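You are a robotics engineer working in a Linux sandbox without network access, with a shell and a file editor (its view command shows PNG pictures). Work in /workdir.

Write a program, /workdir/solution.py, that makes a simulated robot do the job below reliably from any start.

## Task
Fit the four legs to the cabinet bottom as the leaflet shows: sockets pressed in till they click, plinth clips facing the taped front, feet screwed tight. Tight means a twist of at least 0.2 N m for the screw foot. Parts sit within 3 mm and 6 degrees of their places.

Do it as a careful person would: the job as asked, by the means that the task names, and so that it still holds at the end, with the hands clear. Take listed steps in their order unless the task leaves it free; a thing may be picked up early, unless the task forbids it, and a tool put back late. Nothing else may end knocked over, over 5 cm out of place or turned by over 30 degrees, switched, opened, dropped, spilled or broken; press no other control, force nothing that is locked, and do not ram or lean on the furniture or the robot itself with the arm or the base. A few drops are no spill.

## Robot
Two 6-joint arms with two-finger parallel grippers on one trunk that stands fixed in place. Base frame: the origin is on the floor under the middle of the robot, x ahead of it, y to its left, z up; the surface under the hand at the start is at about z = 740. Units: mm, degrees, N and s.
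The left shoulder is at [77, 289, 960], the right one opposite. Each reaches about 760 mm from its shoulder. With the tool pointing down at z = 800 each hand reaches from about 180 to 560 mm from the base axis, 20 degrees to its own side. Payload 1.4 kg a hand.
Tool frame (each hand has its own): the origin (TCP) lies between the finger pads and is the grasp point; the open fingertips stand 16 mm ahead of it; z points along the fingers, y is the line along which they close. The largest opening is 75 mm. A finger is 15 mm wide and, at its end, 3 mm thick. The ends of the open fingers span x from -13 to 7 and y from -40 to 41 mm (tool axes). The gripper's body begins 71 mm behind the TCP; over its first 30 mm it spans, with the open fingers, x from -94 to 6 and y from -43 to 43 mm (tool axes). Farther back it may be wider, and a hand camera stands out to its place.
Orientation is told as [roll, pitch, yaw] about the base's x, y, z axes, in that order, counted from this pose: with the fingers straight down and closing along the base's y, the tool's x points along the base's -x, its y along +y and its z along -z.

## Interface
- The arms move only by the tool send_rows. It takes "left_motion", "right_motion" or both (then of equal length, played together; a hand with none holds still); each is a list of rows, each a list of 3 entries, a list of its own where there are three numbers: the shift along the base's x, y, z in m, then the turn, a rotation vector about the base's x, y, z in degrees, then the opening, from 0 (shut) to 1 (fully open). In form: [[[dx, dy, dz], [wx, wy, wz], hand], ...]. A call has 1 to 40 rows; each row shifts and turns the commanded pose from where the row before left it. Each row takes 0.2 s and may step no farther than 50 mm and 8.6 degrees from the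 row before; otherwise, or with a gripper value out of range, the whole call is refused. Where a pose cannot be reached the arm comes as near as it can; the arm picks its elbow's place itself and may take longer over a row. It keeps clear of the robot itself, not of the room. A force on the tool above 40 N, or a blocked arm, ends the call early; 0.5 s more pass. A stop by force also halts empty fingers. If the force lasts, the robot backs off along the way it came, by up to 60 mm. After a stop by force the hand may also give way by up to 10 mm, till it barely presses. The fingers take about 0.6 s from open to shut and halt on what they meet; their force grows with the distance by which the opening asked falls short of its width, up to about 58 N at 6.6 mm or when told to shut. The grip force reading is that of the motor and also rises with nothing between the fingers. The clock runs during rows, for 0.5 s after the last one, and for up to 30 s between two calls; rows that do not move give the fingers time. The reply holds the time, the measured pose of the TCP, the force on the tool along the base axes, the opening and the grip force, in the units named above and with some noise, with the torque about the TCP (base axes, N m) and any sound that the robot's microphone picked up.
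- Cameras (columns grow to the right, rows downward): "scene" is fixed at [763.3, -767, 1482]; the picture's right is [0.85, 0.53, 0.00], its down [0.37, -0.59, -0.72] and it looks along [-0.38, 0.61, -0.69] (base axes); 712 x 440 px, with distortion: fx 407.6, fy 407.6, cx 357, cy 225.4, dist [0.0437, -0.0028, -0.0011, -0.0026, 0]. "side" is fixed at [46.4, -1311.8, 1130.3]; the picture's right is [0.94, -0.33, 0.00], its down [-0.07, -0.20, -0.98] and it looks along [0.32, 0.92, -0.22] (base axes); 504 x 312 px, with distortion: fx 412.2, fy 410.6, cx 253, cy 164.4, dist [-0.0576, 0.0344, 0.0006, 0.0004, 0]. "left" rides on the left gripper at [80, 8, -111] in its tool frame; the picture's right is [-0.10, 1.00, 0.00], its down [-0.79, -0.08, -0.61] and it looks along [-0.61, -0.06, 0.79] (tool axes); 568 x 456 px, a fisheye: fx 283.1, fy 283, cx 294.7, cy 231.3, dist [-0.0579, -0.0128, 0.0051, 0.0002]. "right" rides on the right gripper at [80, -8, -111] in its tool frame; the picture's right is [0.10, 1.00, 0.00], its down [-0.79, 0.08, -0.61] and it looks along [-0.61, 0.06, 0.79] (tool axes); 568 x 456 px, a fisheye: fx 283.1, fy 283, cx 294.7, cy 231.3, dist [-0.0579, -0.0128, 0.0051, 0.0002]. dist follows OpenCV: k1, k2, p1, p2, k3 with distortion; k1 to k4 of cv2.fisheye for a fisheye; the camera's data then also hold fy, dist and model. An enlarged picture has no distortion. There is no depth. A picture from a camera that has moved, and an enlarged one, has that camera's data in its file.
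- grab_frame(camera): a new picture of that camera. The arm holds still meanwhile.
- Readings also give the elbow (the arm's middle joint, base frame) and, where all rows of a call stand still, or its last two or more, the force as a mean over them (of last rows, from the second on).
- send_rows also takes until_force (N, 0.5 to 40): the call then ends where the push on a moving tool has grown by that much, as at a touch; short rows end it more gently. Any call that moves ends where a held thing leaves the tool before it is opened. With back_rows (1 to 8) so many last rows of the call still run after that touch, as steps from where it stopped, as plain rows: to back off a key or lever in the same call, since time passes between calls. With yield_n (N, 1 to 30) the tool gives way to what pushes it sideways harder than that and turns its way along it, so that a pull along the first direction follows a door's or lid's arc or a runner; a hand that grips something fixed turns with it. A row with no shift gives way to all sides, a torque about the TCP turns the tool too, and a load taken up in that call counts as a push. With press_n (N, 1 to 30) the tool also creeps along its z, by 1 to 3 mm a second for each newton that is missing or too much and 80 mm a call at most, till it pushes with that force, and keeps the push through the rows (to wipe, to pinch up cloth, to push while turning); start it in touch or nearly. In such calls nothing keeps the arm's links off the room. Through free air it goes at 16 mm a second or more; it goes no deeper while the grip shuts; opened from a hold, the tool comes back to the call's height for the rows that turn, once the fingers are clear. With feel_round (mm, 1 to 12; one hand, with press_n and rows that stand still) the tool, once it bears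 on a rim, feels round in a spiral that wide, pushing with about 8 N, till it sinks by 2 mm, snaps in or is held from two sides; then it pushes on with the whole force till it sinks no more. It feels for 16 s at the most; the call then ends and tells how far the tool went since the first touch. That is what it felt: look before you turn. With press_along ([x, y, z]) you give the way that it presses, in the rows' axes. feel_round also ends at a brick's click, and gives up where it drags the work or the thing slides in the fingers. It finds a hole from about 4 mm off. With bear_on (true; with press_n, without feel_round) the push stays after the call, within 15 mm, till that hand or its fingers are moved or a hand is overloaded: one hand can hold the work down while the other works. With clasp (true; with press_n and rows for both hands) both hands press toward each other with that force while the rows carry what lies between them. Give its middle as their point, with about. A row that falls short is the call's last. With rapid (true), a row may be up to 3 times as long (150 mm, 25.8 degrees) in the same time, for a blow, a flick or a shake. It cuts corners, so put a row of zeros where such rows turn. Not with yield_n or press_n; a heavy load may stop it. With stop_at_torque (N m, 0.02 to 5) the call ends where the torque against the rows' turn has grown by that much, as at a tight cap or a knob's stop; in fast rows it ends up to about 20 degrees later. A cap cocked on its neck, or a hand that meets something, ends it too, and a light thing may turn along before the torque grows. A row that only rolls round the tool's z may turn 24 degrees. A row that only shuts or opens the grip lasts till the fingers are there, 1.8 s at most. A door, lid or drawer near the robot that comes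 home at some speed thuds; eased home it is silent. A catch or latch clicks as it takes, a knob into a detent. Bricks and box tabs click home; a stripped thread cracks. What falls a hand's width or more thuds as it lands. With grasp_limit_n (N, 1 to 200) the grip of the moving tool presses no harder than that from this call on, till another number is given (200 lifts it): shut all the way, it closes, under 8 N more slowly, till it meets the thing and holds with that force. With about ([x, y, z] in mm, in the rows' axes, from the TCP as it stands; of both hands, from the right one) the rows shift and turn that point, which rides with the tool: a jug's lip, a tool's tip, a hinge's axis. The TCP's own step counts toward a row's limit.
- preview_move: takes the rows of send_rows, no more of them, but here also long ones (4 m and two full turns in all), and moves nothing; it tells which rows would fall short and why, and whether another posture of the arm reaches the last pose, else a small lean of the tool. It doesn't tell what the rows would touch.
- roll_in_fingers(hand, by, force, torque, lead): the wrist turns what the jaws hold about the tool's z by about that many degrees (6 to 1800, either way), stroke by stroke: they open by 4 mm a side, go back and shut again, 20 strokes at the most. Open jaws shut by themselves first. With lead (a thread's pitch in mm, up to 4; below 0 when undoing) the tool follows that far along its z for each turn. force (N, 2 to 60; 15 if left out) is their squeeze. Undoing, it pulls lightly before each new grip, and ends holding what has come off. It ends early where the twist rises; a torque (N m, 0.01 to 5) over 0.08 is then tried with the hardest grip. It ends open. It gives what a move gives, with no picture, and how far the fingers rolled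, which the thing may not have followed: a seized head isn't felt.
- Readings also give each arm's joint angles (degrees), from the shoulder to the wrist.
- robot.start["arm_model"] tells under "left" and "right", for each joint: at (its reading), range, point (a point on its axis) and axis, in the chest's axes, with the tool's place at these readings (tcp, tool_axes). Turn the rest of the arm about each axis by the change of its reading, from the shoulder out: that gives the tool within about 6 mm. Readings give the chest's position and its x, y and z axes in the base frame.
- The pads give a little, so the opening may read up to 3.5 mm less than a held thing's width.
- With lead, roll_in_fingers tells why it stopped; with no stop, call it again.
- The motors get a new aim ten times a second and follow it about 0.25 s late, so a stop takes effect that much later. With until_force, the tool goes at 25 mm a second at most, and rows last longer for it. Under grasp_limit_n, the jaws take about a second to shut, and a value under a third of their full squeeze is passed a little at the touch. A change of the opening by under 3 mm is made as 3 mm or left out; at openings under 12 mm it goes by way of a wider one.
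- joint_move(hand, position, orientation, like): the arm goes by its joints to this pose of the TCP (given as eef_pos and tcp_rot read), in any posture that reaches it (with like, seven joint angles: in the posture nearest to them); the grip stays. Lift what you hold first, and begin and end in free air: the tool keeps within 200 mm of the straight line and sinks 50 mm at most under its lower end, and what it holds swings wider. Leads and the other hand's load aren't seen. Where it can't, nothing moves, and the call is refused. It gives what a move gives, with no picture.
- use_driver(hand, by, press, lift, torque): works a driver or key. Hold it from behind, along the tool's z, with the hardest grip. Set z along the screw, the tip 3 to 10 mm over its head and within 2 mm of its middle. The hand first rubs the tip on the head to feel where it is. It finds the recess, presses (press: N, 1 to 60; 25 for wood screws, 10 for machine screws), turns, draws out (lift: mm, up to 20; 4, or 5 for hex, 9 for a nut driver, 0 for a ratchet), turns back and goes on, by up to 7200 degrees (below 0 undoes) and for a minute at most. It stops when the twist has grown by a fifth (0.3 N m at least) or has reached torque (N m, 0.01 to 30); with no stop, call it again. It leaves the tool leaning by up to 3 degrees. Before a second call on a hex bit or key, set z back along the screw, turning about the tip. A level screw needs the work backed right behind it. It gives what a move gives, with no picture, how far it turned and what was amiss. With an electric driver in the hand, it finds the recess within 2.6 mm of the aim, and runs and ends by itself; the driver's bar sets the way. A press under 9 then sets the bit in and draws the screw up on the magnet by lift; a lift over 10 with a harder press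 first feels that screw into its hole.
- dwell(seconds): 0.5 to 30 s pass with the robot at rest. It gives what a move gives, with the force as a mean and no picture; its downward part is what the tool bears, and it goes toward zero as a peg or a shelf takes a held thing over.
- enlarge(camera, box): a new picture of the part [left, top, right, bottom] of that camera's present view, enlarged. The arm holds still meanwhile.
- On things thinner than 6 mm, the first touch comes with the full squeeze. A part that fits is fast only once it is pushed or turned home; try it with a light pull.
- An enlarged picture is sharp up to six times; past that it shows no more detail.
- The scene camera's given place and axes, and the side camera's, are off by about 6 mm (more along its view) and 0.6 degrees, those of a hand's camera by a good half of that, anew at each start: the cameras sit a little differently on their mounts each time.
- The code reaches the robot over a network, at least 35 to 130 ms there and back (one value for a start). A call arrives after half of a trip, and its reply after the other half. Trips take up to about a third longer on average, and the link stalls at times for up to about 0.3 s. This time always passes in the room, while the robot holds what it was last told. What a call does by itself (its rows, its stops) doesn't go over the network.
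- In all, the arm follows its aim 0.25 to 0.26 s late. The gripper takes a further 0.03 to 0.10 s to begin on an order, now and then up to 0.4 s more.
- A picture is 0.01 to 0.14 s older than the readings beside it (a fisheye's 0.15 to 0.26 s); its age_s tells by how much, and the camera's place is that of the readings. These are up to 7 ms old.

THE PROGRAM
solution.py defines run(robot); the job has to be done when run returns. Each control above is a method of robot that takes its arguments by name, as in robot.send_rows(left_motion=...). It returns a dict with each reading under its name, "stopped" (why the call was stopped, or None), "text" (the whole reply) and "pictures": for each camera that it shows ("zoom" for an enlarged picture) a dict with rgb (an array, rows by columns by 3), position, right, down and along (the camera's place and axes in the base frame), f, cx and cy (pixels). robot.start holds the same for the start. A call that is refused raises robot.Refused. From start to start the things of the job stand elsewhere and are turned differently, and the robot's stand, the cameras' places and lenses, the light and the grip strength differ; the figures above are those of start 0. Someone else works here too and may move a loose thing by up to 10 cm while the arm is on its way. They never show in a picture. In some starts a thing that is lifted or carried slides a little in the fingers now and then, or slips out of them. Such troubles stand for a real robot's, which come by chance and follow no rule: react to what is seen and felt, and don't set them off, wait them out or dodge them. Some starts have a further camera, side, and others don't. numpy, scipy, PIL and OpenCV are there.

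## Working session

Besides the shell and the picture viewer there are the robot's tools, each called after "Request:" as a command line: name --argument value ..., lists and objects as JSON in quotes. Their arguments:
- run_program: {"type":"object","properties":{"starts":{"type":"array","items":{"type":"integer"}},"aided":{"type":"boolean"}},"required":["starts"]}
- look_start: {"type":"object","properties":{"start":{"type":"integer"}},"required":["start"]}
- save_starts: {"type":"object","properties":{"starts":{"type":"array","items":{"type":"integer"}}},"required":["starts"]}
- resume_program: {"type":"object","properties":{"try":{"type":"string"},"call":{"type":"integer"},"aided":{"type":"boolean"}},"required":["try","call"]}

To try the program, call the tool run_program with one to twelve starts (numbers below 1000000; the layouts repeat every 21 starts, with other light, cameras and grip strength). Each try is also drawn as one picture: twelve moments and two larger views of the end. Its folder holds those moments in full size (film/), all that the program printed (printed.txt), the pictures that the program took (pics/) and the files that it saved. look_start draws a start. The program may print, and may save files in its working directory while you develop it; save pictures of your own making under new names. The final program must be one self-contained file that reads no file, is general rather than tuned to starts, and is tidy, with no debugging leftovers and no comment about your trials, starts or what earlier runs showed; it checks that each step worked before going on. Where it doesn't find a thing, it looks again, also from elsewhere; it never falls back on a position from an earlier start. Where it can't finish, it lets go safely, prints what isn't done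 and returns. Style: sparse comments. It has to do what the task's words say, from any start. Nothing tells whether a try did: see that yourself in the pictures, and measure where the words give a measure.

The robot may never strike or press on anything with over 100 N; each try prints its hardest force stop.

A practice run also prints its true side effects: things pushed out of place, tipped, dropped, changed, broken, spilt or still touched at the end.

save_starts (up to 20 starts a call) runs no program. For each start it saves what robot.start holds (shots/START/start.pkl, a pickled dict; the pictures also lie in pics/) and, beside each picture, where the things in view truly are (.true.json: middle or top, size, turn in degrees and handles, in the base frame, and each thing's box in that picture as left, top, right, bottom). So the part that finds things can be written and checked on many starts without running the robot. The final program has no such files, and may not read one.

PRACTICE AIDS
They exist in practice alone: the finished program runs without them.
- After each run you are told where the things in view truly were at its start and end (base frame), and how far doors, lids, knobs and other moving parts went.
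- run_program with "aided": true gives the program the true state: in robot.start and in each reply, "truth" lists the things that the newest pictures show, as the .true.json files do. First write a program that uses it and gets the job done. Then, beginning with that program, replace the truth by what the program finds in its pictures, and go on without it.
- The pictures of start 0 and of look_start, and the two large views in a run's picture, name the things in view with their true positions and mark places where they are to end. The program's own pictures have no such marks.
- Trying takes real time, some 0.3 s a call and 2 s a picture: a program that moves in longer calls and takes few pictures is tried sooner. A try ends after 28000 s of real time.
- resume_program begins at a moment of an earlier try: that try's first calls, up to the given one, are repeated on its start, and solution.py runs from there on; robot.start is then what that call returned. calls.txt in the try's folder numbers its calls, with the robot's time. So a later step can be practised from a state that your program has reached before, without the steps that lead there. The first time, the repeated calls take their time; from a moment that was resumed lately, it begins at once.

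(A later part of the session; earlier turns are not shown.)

```bash
cd /workdir && wc -l src/*.py solution.py && cat mk.sh && grep '>>>' runs/032_start101/dev.txt | head -120
```

```text
   117 src/a_base.py
   198 src/b_shapes.py
   256 src/c_vision.py
   497 src/d_arm.py
    35 src/devlog.py
    27 src/e1.py
    25 src/e10.py
    15 src/e11.py
    24 src/e12.py
    39 src/e2.py
    39 src/e3.py
    26 src/e4.py
    40 src/e5.py
    61 src/e6.py
    34 src/e7.py
    39 src/e8.py
    45 src/e9.py
   223 src/e_find.py
   378 src/f_plan.py
   729 src/g_job.py
    36 src/kin0.py
   123 src/trace.py
  2523 solution.py
  5529 total
#!/bin/bash
# mk.sh: clean build; mk.sh 'traced(robot, ...)': traced build
cd /workdir; cat src/[a-z]_*.py > solution.py
if [ -n "$1" ]; then cat src/trace.py >> solution.py; printf 'def run(robot):\n    %s\n' "$1" >> solution.py; fi; python3 -m py_compile solution.py
 114  248 >>> socket at (92, 104): it lies differently in the fingers.
 139  305 >>> socket at (-92, -104): none can be reached.
 157  364 >>> socket at (-92, -104): none can be reached.
 175  422 >>> socket at (-92, -104): none can be reached.
 191  472 >>> socket at (-92, -104): none can be reached.
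 209  530 >>> socket at (-92, -104): none can be reached.
 225  580 >>> socket at (-92, -104): none can be reached.
 740 1833 >>> All four legs are fitted.
```

```bash
cd /workdir && cat src/g_job.py
```

```text
# ---------------------------------------------------------------- getting about and looking

# x, y toward the arm's own side, z, heading and tilt of the tool, for a panel at x = 480, y = 0
SIDE_VIEWS = [(430, 190, 930, 55, 15), (330, 320, 940, 0, 0), (420, 470, 930, -50, 15), (470, 400, 920, -15, 15),
              (480, 240, 920, 15, 15)]
MIDDLE_VIEWS = [(420, 190, 950, -55, 15), (320, 60, 950, -20, 0), (480, 90, 945, -30, 15)]
TALLEST = BOARD_Z + 100


class Scout:
    """Moves the arms through free air, and keeps what is known of the bench up to date."""

    def __init__(self, robot):
        self.link = Link(robot)
        self.arms = [Arm(self.link, name) for name in HANDS]
        self.bench = Bench()
        self.parked = set()
        self.leaflet_finder = None
        self.random = np.random.default_rng(0)

    def headroom(self, arm):
        """A function that tells how high the hand and its load are over everything, for a pose of the tool."""
        points = hand_points(max(arm.opening, arm.width()))
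        if arm.load:
            points = np.r_[points, apply(arm.held(), arm.load.shape.corners[::3])]
        relief = Relief(self.bench, self.bench.parts(), 15, floor=PANEL_Z + 10 if arm.load else TALLEST)
        return lambda M: min(relief.clearance(np.r_[apply(M, points), arm.motor_points(M)]),
                             14 + arm.body_gap(arm.joints_for(M)[0]))

    def travel(self, arm, M, wait=2):
        """Goes straight up, across and straight down to M, with the other arm out of the way."""
        for other in self.arms:
            if other is not arm:
                self.park(other)
        self.parked.discard(arm)
        self.route(arm, M).send(wait)

    def park(self, arm):
        if arm not in self.parked:
            self.route(arm, tool_pose((270, arm.side * 470, 980), arm.side * 35 * DEG, 6 * DEG)).send()
            self.parked.add(arm)

    def route(self, arm, M):
        step = offset(arm.pose_at(arm.aim), M)
        if norm(step[:2]) < 8 and norm(step[3:]) < 8 * DEG:
            return arm.glide(M, 20)
        headroom = self.headroom(arm)

        def climb(q):
            start, path = arm.pose_at(q), [q]
            while headroom(arm.pose_at(path[-1])) < 14 and len(path) < 12:
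                path.append(arm.joints_for(arm.within_reach(raised(start, 16 * len(path))))[0])
            return path

        up, down = climb(arm.aim), climb(arm.joints_for(arm.within_reach(M))[0])
        share = 0.5 - 0.5 * np.cos(np.linspace(0, np.pi, 25))[:, None]
        arch, across = 2 * np.sqrt(share * (1 - share)), []
        for lift in (0, 3, 6, 10, 16, 24):
            path = up[-1] + share * (down[-1] - up[-1]) - arch * lift * DEG * np.eye(6)[1]
            across.append((min(headroom(arm.pose_at(q)) - 12 * height for q, (height,) in zip(path, arch)), path))
            if across[-1][0] >= 12:
                break
        across = max(across, key=lambda option: option[0])[1]
        for path in (up, across, down[::-1]):
            if len(path) > 1:
                arm.sweep(path[1:])
        return arm

    def view_from(self, arm, M):
        """A whole picture from M, or from as near to it as is safe."""
        headroom = self.headroom(arm)
        for _ in range(30):
            if arm.joints_for(M)[1] > 5 and headroom(M) > 14:
                break
            M = frame(10 * unit((380, arm.side * 280, 980) - M[:3, 3])) @ M
        self.travel(arm, M, 3)
        return arm.look()

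    def viewpoints(self, part):
        """(arm, pose of the tool) for close looks at a part: the best first, and each from another side."""
        marks, others, options = apply(part.pose, part.shape.points[::8]), self.bench.parts(part), []
        for arm in self.arms:
            probe, headroom = self.link.whole[arm.name], self.headroom(arm)
            probe.riders = arm.riders()
            for heading, tilt, back in itertools.product(np.arange(0, 360, 20) * DEG, (0, 20, 40), (0, 50, 100)):
                M = tool_pose(apply(level(*part.pose[:2, 3], 915, heading), -back * EX), heading, tilt * DEG)
                probe.pose = M @ arm.camera
                if arm.joints_for(M)[1] > 8 and headroom(M) > 14:
                    seen = probe.project(marks)[1] & ~probe.hidden(marks, others)
                    options.append((seen.mean() ** 2 / norm(probe.pose[:3, 3] - part.middle()), arm, M))
        chosen = []
        for _, arm, M in sorted(options, key=lambda option: -option[0]):
            if all(norm(apply(M, EYE) - apply(other, EYE)) > 120 for _, other in chosen):
                chosen.append((arm, M))
        return chosen

    def overview(self, arm, scatter=0):
        x, y = self.bench.panel.pose[:2, 3] if self.bench.panel else (440, 0)
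        p = np.array([max(x, 400), y + arm.side * 90, 990]) + self.random.uniform(-scatter, scatter, 3) * (1, 1, 0.3)
        return self.view_from(arm, tool_pose(p, -arm.side * 30 * DEG, 15 * DEG))

    def calibrate(self, arm, scatter):
        """Learns the arm's errors by looking at the panel from many postures."""
        bench = self.bench
        arm.forget()
        view = self.overview(arm, scatter)
        view.balance(white_gain(view.raw[view.raw[..., 2] >= np.percentile(view.raw[..., 2], 92)]))
        pose = find_panel(view)
        if bench.panel is None:
            bench.panel = Body(PANEL, pose)
            self.leaflet_finder = LeafletFinder(bench.panel)
            bench.leaflet = self.leaflet_finder.nearest_pose()
        arm.find_fingers([view])
        view.pose = bench.panel.pose @ inv(pose) @ view.pose
        share, information = sight_panel(view, bench.panel, rough=True)
        if share < 0.7:
            raise Trouble('the panel does not show')
        top = apply(bench.panel.pose, np.stack(np.broadcast_arrays(np.arange(-80, 81, 20), np.c_[-100:101:20], 0), -1))
        uv, seen = view.project(top)
        seen[seen] = ~view.hidden(top[seen], ())
        arm.gain = white_gain(view.colours(uv, view.raw)[seen])
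        arm.calibrate(view, information)
        first, headroom = [view], self.headroom(arm)
        for q in panel_poses(arm, bench.panel, 11, lambda M: headroom(M) > 10):
            self.travel(arm, arm.pose_at(q), 3)
            view = arm.look()
            if len(first) < 4:
                first.append(view)
                if len(first) == 4:
                    arm.find_fingers(first)
            share, information = sight_panel(view, bench.panel)
            if share > 0.78:
                arm.calibrate(view, information)
                self.leaflet_finder.add(view)
        if len(arm.sights) < 8 or arm.misfit() > 1.5:
            raise Trouble('the views of the panel disagree')
        arm.find_stretch()

    def prepare(self):
        for attempt in range(4):
            self.bench = Bench()
            try:
                for arm in self.arms:
                    self.calibrate(arm, 25 * attempt)
                    self.survey(arm.side)
                self.bench.leaflet = self.leaflet_finder.pose()
                if not self.follow_panel(self.arms[0]):
                    return
                print('The panel was moved during the calibration.')
            except SETBACKS as trouble:
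                print(f'Calibration: {trouble}.')
        raise Trouble('the arms could not be calibrated')

    def follow_panel(self, arm):
        """Looks where the panel is, and moves what is on it along; tells whether it has gone far."""
        bench = self.bench
        for attempt, viewer in enumerate([arm, *self.arms, *self.arms]):
            view = self.overview(viewer, 20 * attempt)
            for rough in (False, True):
                seen = Body(PANEL, find_panel(view, bench.panel.pose[:2, 3], 140) if rough else bench.panel.pose)
                fit([view], [seen], {seen: slack(12, 1, 0.2, 5)}, (), 25 if rough else 12, 2.5)
                pose = level(*seen.pose[:2, 3], PANEL_Z, yaw_of(seen.pose))
                on_it = [Body(part.shape, pose @ inv(bench.panel.pose) @ part.pose) for part in bench.on_panel()]
                fit([view], [seen], {seen: slack(5, 1, 0.2, 2)}, on_it, 4)
                if rate([view], seen, on_it)[0] > 0.65:
                    return bench.move_panel(level(*seen.pose[:2, 3], PANEL_Z, yaw_of(seen.pose))) > 5
        raise Trouble('the panel does not show')

    def survey(self, side, scatter=0):
        """Looks for loose parts on the left (1), in the middle (0) or on the right (-1)."""
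        bench, views = self.bench, []
        x0, y0 = bench.panel.pose[:2, 3]
        for arm in self.arms:
            for x, y, z, heading, tilt in SIDE_VIEWS if side == arm.side else () if side else MIDDLE_VIEWS:
                dx, dy, turned = self.random.uniform(-scatter, scatter, 3)
                arm.opening = FULL_OPENING
                place = (x + 0.7 * (x0 - 480) + dx, y0 + arm.side * y + dy, z)
                views.append(self.view_from(arm, tool_pose(place, (arm.side * heading + turned / 3) * DEG, tilt * DEG)))
                self.leaflet_finder.add(views[-1])
        near, far = sorted((y0 + side * 120, side * 640) if side else (y0 - 240, y0 + 240))
        for part in [part for part in bench.loose if near + 40 < part.middle()[1] < far - 40]:
            share = best_fit(nearest_views(views, part.middle()), part.kind, [part.pose], bench.bodies(part), 4)[0]
            if share < 0.45:
                bench.loose.remove(part)
        wanted = {kind: bench.missing(kind) for kind in KINDS}
        bench.loose += find_parts(views, (180, near), (800, far), wanted, bench.parts(), [bench.panel])

    def search(self, kind, pose):
        """Surveys the table, from this pose outward, till no part of the kind is missing."""
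        sides = sorted((0, 1, -1), key=lambda side: abs(pose[1, 3] - self.bench.panel.pose[1, 3] - 380 * side))
        for scatter, side in itertools.product((15, 50, 80), sides):
            self.survey(side, scatter)
            if not self.bench.missing(kind):
                return

    def sight_loose(self, arm, part):
        """Corrects a loose part's pose from close by."""
        view, others = arm.look(part.corners(), 25), self.bench.bodies(part)
        trials = []
        for pose in look_alikes(part.kind, part.pose):
            trial = Part(part.kind, pose)
            fit([view], [trial], {trial: slack(6, 2, 3, 10)}, others, 8)
            trials.append((*rate([view], trial, others), trial.pose))
        share, _, part.pose = max(trials, key=lambda trial: trial[1])
        if share < 0.45:
            self.bench.loose.remove(part)
            raise Lost('it is not where it was', part.pose)

    def recognise(self, arm, part, leg, within=6):
        """Corrects the pose of a part on its leg; tells whether it shows there, or clearly within so many mm."""
        kind, others, trials = part.kind, self.bench.bodies(part), []
        view = arm.look(part.corners(), 30)
        for spin in (0, -12, 12) if kind is CLIP else (0,):
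            seen = Part(kind, part.pose @ turn(EZ, spin * DEG))
            fit([view], [seen], {seen: slack(2, 4, 1.5, 4)}, others, 7)
            trials.append((*rate([view], seen, others), seen))
        share, _, seen = max(trials, key=lambda trial: trial[1])
        if share < (0.65 if kind is FOOT else 0.55):
            share, seen = best_fit([view], kind, [seen.pose] + self.bench.mishaps(part, leg), others, 10)
        if share < 0.45 or norm(seen.pose[:2, 3] - part.pose[:2, 3]) > (within if share > 0.65 else 6):
            return False
        part.pose = seen.pose
        return True

    @staticmethod
    def sight_load(arm, view):
        """Corrects the load's pose in the hand; tells whether it has slid."""
        load, tool, before = arm.load, inv(arm.camera), arm.held()
        down, trials = frame(-7 * view.pose[2, :3]), []
        spins = [turn(EZ, spin * DEG) for spin in ((-20, 20) if load.kind is TUBE else ())]
        near = [load.pose, down @ load.pose, *(load.pose @ spin for spin in spins)]
        near += [tool @ turn(EY, angle * DEG) @ before for angle in (-12, 12)]
        far = [slide @ tool @ turn(EY, angle * DEG) @ before for angle in range(-45, 46, 10)
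               for slide in (np.eye(4), down)]
        for poses in (near, far):
            for load.pose in poses:
                lever, axes = load.pose[:3, 3] - tool[:3, 3], tool[:3, :3].T
                modes = [np.r_[axis * spread, 0, 0, 0] for axis, spread in zip(axes, (2, 0.7, 2))]
                modes += [np.r_[np.cross(axis, lever), axis] * spread * DEG for axis, spread in zip(axes, (1, 4, 1))]
                modes.append(np.r_[0, 0, 0, load.pose[:3, 2]] * (0 if load.kind is SOCKET else 4 * DEG))
                fit([view], [load], {load: np.linalg.inv(np.transpose(modes) @ modes)}, reach=4)
                shift, lean = np.linalg.norm((arm.held() - before)[:3, [3, 2]], axis=0)
                share, merit = rate([view], load)
                unmoved = np.exp(-(shift / 4) ** 2 - (lean / (3 * DEG)) ** 2)
                trials.append((merit * (1 + 0.35 * unmoved), share, load.pose))
            _, share, load.pose = max(trials, key=lambda trial: trial[0])
            if share > 0.6:
                break
        change = offset(before, arm.held())
        return norm(change[:3]) > 5 or norm(change[3:]) > 7 * DEG

    def sight_seat(self, arm, leg, seat):
        """Looks at the load and at what takes it: (whether the load has slid, the seat as it shows or None)."""
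        bench, kind = self.bench, arm.load.kind
        if kind is SOCKET:
            known, prior, view = bench.panel, slack(3, 1, 0.2, 0.7), arm.look()
        else:
            known = bench.fitted[SOCKET if kind is TUBE else TUBE, leg]
            prior = slack(3, 1, 0.3 if kind is TUBE else 1.0, 1.5)
            view = arm.look(np.r_[known.corners(), apply(arm.pose() @ arm.held(), arm.load.shape.corners)])
        slid = self.sight_load(arm, view)
        seen, others = Body(known.shape, known.pose), bench.parts(known)
        fit([view], [seen], {seen: prior}, others, 6)
        change = seen.pose @ inv(known.pose)
        entry = seat[:3, 3] + EZ * ENTRY[kind]
        shift = apply(change, entry) - entry
        if rate([view], seen, others)[0] > 0.35 and norm(shift) < 7:
            return slid, nudge(seat, np.r_[shift, 0, 0, yaw_of(change) if kind in (SOCKET, TUBE) else 0])
        return slid, None


# ---------------------------------------------------------------- the job

LOOK_HEIGHT = 20.0
# Heights over the seat: the one to go for, and the one that shows that the part has gone in so far.
STAGES = {SOCKET: [(3, 7.2)], TUBE: [(11, 18)], CLIP: [(60, 67), (42, 49)], FOOT: [(10, 19)]}
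PITCH = 4.0 / (2 * np.pi)
THREAD_LENGTH = 16.0
TIGHT_TWIST = 0.5


class Job(Scout):
    def __init__(self, robot):
        super().__init__(robot)
        self.origin = None
        self.failed = []
        self.stalls = self.presses = 0

    def legs(self, kind):
< truncated lines 292-412 >
....pose(), M)[:3]) < 6

    def squeeze(self):
        arm = self.arm
        arm.grip(0).send(0, False)
        return -4.5 < arm.width() - arm.grasp.width < 1.5

    def take(self, part, grasp):
        arm = self.arm
        if not (self.reach_for(part, grasp) and self.squeeze()):
            self.failed.append(part.pose @ grasp.pose)
            self.release()
            raise Trouble('the grasp missed')
        held = inv(grasp.pose)
        held[::2, 3] = (inv(arm.pose()) @ part.pose)[::2, 3]
        arm.load = Part(part.kind, inv(arm.camera) @ held)
        self.link.heard = ''

    def release(self):
        arm = self.arm
        arm.load = None
        arm.relax().queue([], 1).grip(arm.grasp.opening).glide(raised(arm.pose(), HOVER + 5)).send(2)

    def deliver(self, leg):
        arm, kind = self.arm, self.arm.load.kind
        planner = Planner(self.arms, self.bench, kind, [self.origin[0] @ arm.held()])
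        goal = planner.destination(arm, arm.grasp.moved(inv(arm.held())), leg)
        if goal is None or self.stalls > 6:
            self.put_back()
            raise Trouble('it has to be taken anew')
        pose, final, steady = goal
        self.travel(arm, arm.carrying(raised(pose, LOOK_HEIGHT + (ENTRY[kind] if final else 5))))
        if final:
            self.insert(leg, pose)
        elif self.sight_load(arm, arm.look(apply(arm.pose() @ arm.held(), arm.load.shape.corners))):
            raise Trouble('it lies differently in the fingers')
        else:
            self.set_down(pose, steady)

    def set_down(self, pose, steady=True):
        arm, kind = self.arm, self.arm.load.kind
        arm.glide(arm.carrying(raised(pose, 7))).send()
        arm.settle(arm.carrying(raised(pose, 7)), arm.held()[:3, 3], within=2, tries=2)
        arm.glide(arm.carrying(raised(pose, -3)), 3).send(free=False)
        if steady:
            self.bench.loose.append(Part(kind, pose))
        self.release()
        if not steady:
            raise Lost('it was left to settle', pose)

    def put_back(self):
        """Sets the load down where it was taken."""
        arm, (tool, ground) = self.arm, self.origin
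        pose = tool @ arm.held()
        pose = raised(pose, ground - apply(pose, arm.load.shape.corners)[:, 2].min())
        self.failed.append(tool)
        self.stalls = 0
        self.travel(arm, arm.carrying(raised(pose, 30)))
        self.set_down(pose)

    def height(self, seat):
        return (self.arm.pose() @ self.arm.held())[2, 3] - seat[2, 3]

    def insert(self, leg, seat):
        """Lines the load up by eye and fits it; each stall shifts the next try a little."""
        arm, kind, stalls = self.arm, self.arm.load.kind, self.stalls
        slid, found = self.sight_seat(arm, leg, seat)
        if slid:
            raise Trouble('it lies differently in the fingers')
        if found is None and stalls % 2 == 0:
            self.stalls += not self.follow_panel(arm)
            raise Trouble('the seat does not show where it was')
        aside = 1.2 * np.sqrt(max(0, stalls - 1)) * np.array([np.cos(2.4 * stalls), np.sin(2.4 * stalls)])
        spin = (0, 0, 12, -12, 24, -24, 0)[stalls] * DEG if kind is TUBE else 0
        seat = nudge(seat if found is None else found, np.r_[aside, 0, 0, 0, spin])
        above = arm.carrying(raised(seat, ENTRY[kind] + 4))
        arm.glide(above, 6).send()
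        arm.settle(above, arm.held()[:3, 3])
        if not (all(self.sink(seat, goal, limit) for goal, limit in STAGES[kind]) and self.push_home(leg, seat)):
            self.stalls += 1
            arm.relax().glide(arm.carrying(raised(seat, ENTRY[kind] + LOOK_HEIGHT)), 8).send(2)
            raise Trouble('it does not go in')

    def sink(self, seat, goal, limit):
        """Lowers the load toward one height; if it stays over the other, pushes, and then stirs it about."""
        arm = self.arm
        tip, push = arm.held()[:3, 3], 5
        if arm.load.kind is SOCKET:
            # Under a push the arm bends more than its motors tell, the more so the farther it reaches.
            push, limit = 9, limit + 1 - 3 * (norm((seat[:3, 3] - arm.chain.base)[:2]) / 650) ** 2
        arm.glide(arm.carrying(raised(seat, goal)), 3).send(free=False)
        if self.height(seat) > limit:
            arm.bear((0, 0, -push), tip).send(free=False)
        if self.height(seat) > limit:
            for i in range(30):
                size, angle = 2 + i / 9, i * 36 * DEG
                arm.bear((size * np.cos(angle), size * np.sin(angle), -5), tip, 0.55 * np.sin(angle * 2 / 3), 1)
            arm.bear((0, 0, -push), tip).send(free=False)
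        return self.height(seat) <= limit

    def push_home(self, leg, seat):
        """Takes a part that has entered to its seat and lets go; tells whether it had entered."""
        arm, kind = self.arm, self.arm.load.kind
        tip, part = arm.held()[:3, 3], Part(kind, seat)
        part.pose = self.bench.seat_of(part, leg)
        if kind is SOCKET:
            clicked = self.press_in()
            if not clicked and self.height(seat) > 8:
                return False
            # One that was home already can't click again.
            self.presses += 1
            part.home = clicked or self.presses > 2
            self.failed.append(arm.pose())
        elif kind is FOOT:
            if not self.start_thread(leg, part.pose):
                return False
            part.pose = raised(part.pose, self.height(seat))
        else:
            arm.glide(arm.carrying(raised(seat, -2)), 6).send(free=False)
            arm.bear((0, 0, -8 if kind is TUBE else -4), tip).send(free=False)
            part.home = self.height(seat) < 2.5
        self.bench.fitted[kind, leg] = part
        arm.grasp = arm.grasp.moved(inv(arm.held()))
        self.release()
        return True

    def press_in(self):
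        """Presses a socket harder and harder, easing off in between; tells whether it has clicked home."""
        arm, tip = self.arm, self.arm.held()[:3, 3]
        for push in PRESSES:
            arm.bear((0, 0, -push), tip, rows=4).queue([], 3).bear((0, 0, -3), tip).send(2, False)
            if 'snap' in self.link.heard or 'click' in self.link.heard:
                return True
        return False

    def start_thread(self, leg, seat):
        """Turns a foot into its thread, shifting it over while it rests on the rim; tells whether it shows to be in."""
        arm, tip = self.arm, self.arm.held()[:3, 3]
        for doubt in range(4):
            arm.bear((0, 0, -8), tip).send(free=False)
            start = arm.pose() @ arm.held()
            path = [arm.carrying(start @ turn(EZ, -FIRST_TWIST * i / 7)) for i in range(1, 8)]
            self.wind(path, tip, 8).send(free=False)
            arm.relax().send(2, False)
            found = self.sight_seat(arm, leg, seat)[1]
            found = seat if found is None else found
            miss = offset(found, arm.pose() @ arm.held())
            if norm(miss[:2]) < 1.8 + 0.5 * doubt and miss[2] < THREAD_LENGTH + 1.2 + 0.3 * doubt:
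                return True
            if norm(miss[:2]) > 9:
                break
            centred = arm.carrying(frame(found[:3, 3] + EZ * (THREAD_LENGTH + 1), start[:3, :3]))
            arm.glide(centred, 3).send(free=False)
            arm.settle(centred, tip, tries=2)
        return False

    def wind(self, poses, point, push, twist=0.0):
        """Queues these poses of the tool, with a downward push and a clockwise twist at this point of it."""
        arm = self.arm
        path = [arm.chain.solve(arm.reading_for(M))[0] for M in poses]
        return arm.follow(path, (0, 0, -push), point, -twist)

    def sight_fitted(self, part, leg):
        """Corrects the pose of a part that should be on its leg, looking from elsewhere if need be."""
        if not self.recognise(self.arm, part, leg):
            self.follow_panel(self.arm)
            for arm, M in self.viewpoints(part)[:3]:
                self.travel(arm, M, 3)
                if self.recognise(arm, part, leg, 25):
                    return
            raise Lost('it is not on its leg', part.pose)

    def has_entered(self, part, leg):
        return (self.bench.miss(part, leg) < (7, STAGES[part.kind][-1][1] + 2, 9, 15)).all()

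    def inspect(self, part, leg):
        """Tells whether a part is seen to be home, as it was felt to be."""
        self.sight_fitted(part, leg)
        limits = (6, 5 if part.kind is FOOT else 3.5, 4.5, 3.5 if part.kind is CLIP else 30)
        part.home &= (abs(self.bench.miss(part, leg)) < limits).all()
        if part.home:
            part.pose = self.bench.seat_of(part, leg)
        return part.home

    def tighten(self, part, leg):
        """Screws a foot down stroke by stroke, slowly near the end, till it is tight."""
        seat = self.bench.seat_of(part, leg)
        self.arm, grasp, first, last = Planner(self.arms, self.bench, FOOT).stroke(seat, self.arm)
        arm, tip = self.arm, inv(grasp.pose)[:3, 3]
        arm.grasp, arm.opening = grasp, grasp.opening
        part.pose = frame(part.pose[:3, 3], seat[:3, :3]) @ turn(EZ, first)
        self.travel(arm, self.hover(part, grasp))
        self.sight_fitted(part, leg)
        if not self.has_entered(part, leg):
            return
        x, y, z = part.pose[:3, 3]
        yaw, left = first, min(z - seat[2, 3], THREAD_LENGTH) / PITCH

        def at(angle, to_go):
            return frame((x, y, seat[2, 3] + PITCH * max(0, to_go)), seat[:3, :3]) @ turn(EZ, angle) @ grasp.pose

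        def turned(meant):
            return meant / 2 + wrap(yaw - meant / 2 - yaw_of(inv(seat) @ arm.pose() @ inv(grasp.pose)))

        part.pose = at(yaw, left) @ inv(grasp.pose)
        there, creeping, strained = self.reach_for(part, grasp), 0, 0
        for _ in range(160):
            if not there or arm.opening and not self.squeeze() or left < -3 * np.pi:
                self.release()
                raise Trouble('the foot does not turn with the fingers')
            yaw -= turned(0)
            if creeping:
                # Each step starts from the twist that the last one met, so that it grows gently.
                twist = np.clip(arm.twist(), 0, TIGHT_TWIST)
                step = (1.5 if twist > 0.25 else 3) * DEG
                self.wind([at(yaw - step, left)], tip, FOOT_PUSH / 2, twist).send(2, False)
                gone = turned(0)
                strained += arm.twist() > 0.7 * TIGHT_TWIST
                part.home = arm.twist() > TIGHT_TWIST + 0.05 * max(0, gone / DEG) or strained > 30
                creeping = 3 if arm.twist() > 0.15 else creeping - 1
            else:
                # A stop on torque comes late, so the strokes near the end are short.
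                near = left < 210 * DEG
                span, pace = min(yaw - last, 15 * DEG if near else left - 190 * DEG), (5 if near else 8) * DEG
                self.wind([at(yaw - step, left - step) for step in np.r_[pace / 2:span:pace, span]], tip, 3)
                stopped = arm.send(free=False, stop_at_torque=0.3)
                gone, creeping = turned(span), 3 * (stopped or near and arm.twist() > 0.15)
            yaw, left = yaw - gone, left - gone
            part.pose = at(yaw, left) @ inv(grasp.pose)
            if part.home:
                self.wind([at(yaw, left)] * 4, tip, FOOT_PUSH)
                break
            if yaw < last + 2 * DEG:
                back = np.linspace(yaw, first, int((first - yaw) / (8.2 * DEG)) + 2)[1:]
                arm.relax().grip(grasp.width + 12)
                self.wind([at(angle, left) for angle in back], tip, 0).queue([], 2)
                yaw = first
        self.release()

    def square(self, leg):
        """Screwing a foot on can shake the clip under it round; this makes sure that it faces the front."""
        clip, self.failed = self.bench.fitted[CLIP, leg], []
        for attempt in range(8):
            clip.home = False
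            try:
                for self.arm, M in self.viewpoints(clip)[:1]:
                    self.arm.opening = FULL_OPENING
                    self.travel(self.arm, M, 3)
                self.sight_fitted(clip, leg)
                clip.home = self.bench.miss(clip, leg)[3] < (3 if attempt < 3 else 4.5)
                if clip.home:
                    return
                self.push_round(clip, leg)
            except SETBACKS as trouble:
                print(f'clip at {leg}: {trouble}.')

    def push_round(self, clip, leg):
        """Turns a clip toward the front with the shut fingertips, step by step and by eye."""
        seat = self.bench.seat_of(clip, leg)
        side = np.sign(yaw_of(inv(seat) @ clip.pose))

        def error():
            return side * yaw_of(inv(seat) @ clip.pose)

        def at(angle):
            return frame((*middle, seat[2, 3]), seat[:3, :3]) @ turn(EZ, side * angle)

        middle = clip.pose[:2, 3]
        clip.pose = at(error())
        options = Planner(self.arms, self.bench, CLIP).pushes(clip, leg, side)
        if not options:
            raise Trouble('no room to turn it')
        _, arm, push, start = min(options, key=lambda option: option[0] + self.reluctance(clip.pose @ option[2].pose))
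        self.failed.append(clip.pose @ push.pose)
        self.arm, arm.grasp, arm.opening = arm, push, 0
        self.travel(arm, clip.pose @ start.pose)
        arm.settle(clip.pose @ start.pose, within=1.5, tries=2)
        self.recognise(arm, clip, leg)
        middle, first = clip.pose[:2, 3], error()
        angle = first + PUSH_GAP
        try:
            arm.glide(at(angle) @ push.pose, 4).send(free=False)
            while error() > 1.2 * DEG and angle > -PUSH_GAP:
                angle -= error()
                arm.glide(at(angle) @ push.pose, 2).send(2, False)
                clip.pose = at(min(error(), angle))
                self.recognise(arm, clip, leg)
        finally:
            arm.glide(at(angle + PUSH_GAP) @ push.pose, 4).glide(at(first) @ start.pose, 6)
            arm.glide(raised(at(first) @ start.pose, 115)).send()

    def clear_away(self):
        for _ in range(4):
            try:
                if self.arm.load:
                    self.put_back()
                elif self.arm.opening == 0:
                    self.release()
                for arm in self.arms:
                    self.park(arm)
                return
            except SETBACKS as trouble:
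                print(f'Clearing away: {trouble}.')

    def report(self):
        done = [key for key, part in self.bench.fitted.items() if part.home]
        undone = [f'{kind.name} at {leg}' for kind in KINDS for leg in LEGS[:kind.count] if (kind, leg) not in done]
        print('Not done: ' + ', '.join(undone) if undone else 'All four legs are fitted.')


def run(robot):
    job = Job(robot)
    for stage in (job.work, job.clear_away):
        try:
            stage()
        except Exception as trouble:
            print(f'Giving up: {trouble}.')
    job.report()
```

```bash
cd /workdir && sed -n 285,418p src/g_job.py
```

```text
        super().__init__(robot)
        self.origin = None
        self.failed = []
        self.stalls = self.presses = 0

    def legs(self, kind):
        """The legs that take this kind, the far ones first."""
        return sorted(LEGS[:kind.count], key=lambda leg: -apply(self.bench.panel.pose, (*leg, 0))[0])

    def work(self):
        self.prepare()
        for kind in KINDS:
            if self.bench.missing(kind):
                self.search(kind, self.bench.whereabouts(kind))
            for leg in self.legs(kind):
                self.install(kind, leg)
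        self.follow_panel(self.arm)
        for leg in self.legs(CLIP):
            self.square(leg)

    def install(self, kind, leg):
        """Goes on step by step, whatever happens on the way, till the part is seen to be home."""
        self.failed, self.stalls, self.presses, lost, searches = [], 0, 0, None, 0
        for _ in range(60):
            try:
                if self.arm.opening == 0 and not self.arm.load:
                    self.release()
                if lost is not None:
                    searches += 1
                    self.bench.fitted.pop((kind, leg), None)
                    self.search(kind, lost)
                    if self.bench.missing(kind):
                        self.suspect(kind, leg, lost)
                    lost = None
                if self.advance(kind, leg):
                    return
            except SETBACKS as trouble:
                print(f'{kind.name} at {leg}: {trouble}.')
                lost = getattr(trouble, 'pose', lost)
                if searches > 5:
                    break
        raise Trouble(f'the {kind.name} at {leg} could not be fitted')

    def suspect(self, kind, leg, pose):
        """A part that was lost close to its leg is taken to be on it; tells whether that is so here."""
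        part = Part(kind, pose)
        near = self.bench.miss(part, leg)[0] < 40
        if near:
            self.bench.fitted[kind, leg] = Part(kind, self.bench.seat_of(part, leg))
        return near

    def advance(self, kind, leg):
        """Takes the step that is due; tells whether the part is home."""
        bench, part = self.bench, self.bench.fitted.get((kind, leg))
        if self.arm.load:
            try:
                self.deliver(leg)
            except Lost as slip:
                if not self.suspect(kind, leg, slip.pose):
                    raise
        elif part is None:
            self.fetch(kind, leg)
        elif self.inspect(part, leg):
            return True
        elif kind is FOOT and self.has_entered(part, leg):
            self.tighten(part, leg)
        else:
            bench.loose.append(bench.fitted.pop((kind, leg)))
        return False

    def reluctance(self, tool):
        """The extra cost of a pose of the tool that is like failed ones."""
        alike = sum(norm(M[:3, 3] - tool[:3, 3]) < 25 and norm(M[:3, :3] - tool[:3, :3]) < 0.4 for M in self.failed)
        return 4 * alike ** 2

    def choose(self, parts, leg):
        """The best (part, arm, grasp); loose neighbours are ignored if need be."""
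        here = self.arm.pose()

        def extra(arm, tool):
            return self.reluctance(tool) + (min(0.5, norm(here[:3, :3] - tool[:3, :3])) if arm is self.arm else 1)

        for unsteady, crowded in ((False, False), (True, False), (True, True)):
            planner = Planner(self.arms, self.bench, parts[0].kind, [part.pose for part in parts if unsteady])
            ways = [(cost + extra(arm, part.pose @ grasp.pose), part, arm, grasp) for part in parts for cost, arm, grasp
                    in planner.ways(part, leg, self.bench.fitted.values() if crowded else self.bench.parts(part))]
            if ways:
                return min(ways, key=lambda way: way[0])[1:]
        self.bench.loose.remove(parts[0])
        raise Lost('none can be reached', parts[0].pose)

    def hover(self, part, grasp):
        """The tool's pose over a grasp, with the fingertips clear of the part."""
        tips = apply(part.pose, grasp.points[:len(FINGER_POINTS)])[:, 2].min()
        return self.arm.within_reach(raised(part.pose @ grasp.pose, max(HOVER, part.corners()[:, 2].max() + 14 - tips)))

    def fetch(self, kind, leg):
        parts = [part for part in self.bench.loose if part.kind is kind]
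        if not parts:
            raise Lost('none is in sight', self.bench.whereabouts(kind))
        part, arm, grasp = self.choose([part for part in self.bench.on_panel() if part in parts] or parts, leg)
        for _ in range(4):
            self.arm, arm.opening = arm, grasp.opening
            self.travel(arm, self.hover(part, grasp))
            self.sight_loose(arm, part)
            part, arm, grasp = self.choose([part], leg)
            step = offset(self.arm.pose(), part.pose @ grasp.pose)
            if arm is self.arm and norm(step[:2]) < 30 and norm(step[3:]) < 20 * DEG:
                break
        self.arm = arm
        self.take(part, grasp)
        self.bench.loose.remove(part)
        self.origin = arm.pose(), part.corners()[:, 2].min()
        if not (self.has_entered(part, leg) and self.push_home(leg, self.bench.seat_of(part, leg))):
            arm.glide(raised(part.pose @ grasp.pose, 30), 10).send()

    def reach_for(self, part, grasp):
        """Brings the open fingers down beside the part; tells whether they got there."""
        arm, M, above = self.arm, part.pose @ grasp.pose, self.hover(part, grasp)
        arm.grasp, arm.opening = grasp, grasp.opening
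        if norm(offset(arm.pose(), above) * (1, 1, 0, 100, 100, 100)) > 6:
            self.travel(arm, above, 1)
        arm.settle(above, within=1.5, tries=2)
        arm.glide(raised(M, 30), 10).glide(raised(M, 10), 10).glide(M, 5).send(free=False)
        if 4 < norm(offset(arm.pose(), M)[:3]) < 12:
            arm.settle(M, within=2.5, tries=2)
        return norm(offset(arm.pose(), M)[:3]) < 6

    def squeeze(self):
        arm = self.arm
        arm.grip(0).send(0, False)
        return -4.5 < arm.width() - arm.grasp.width < 1.5
```

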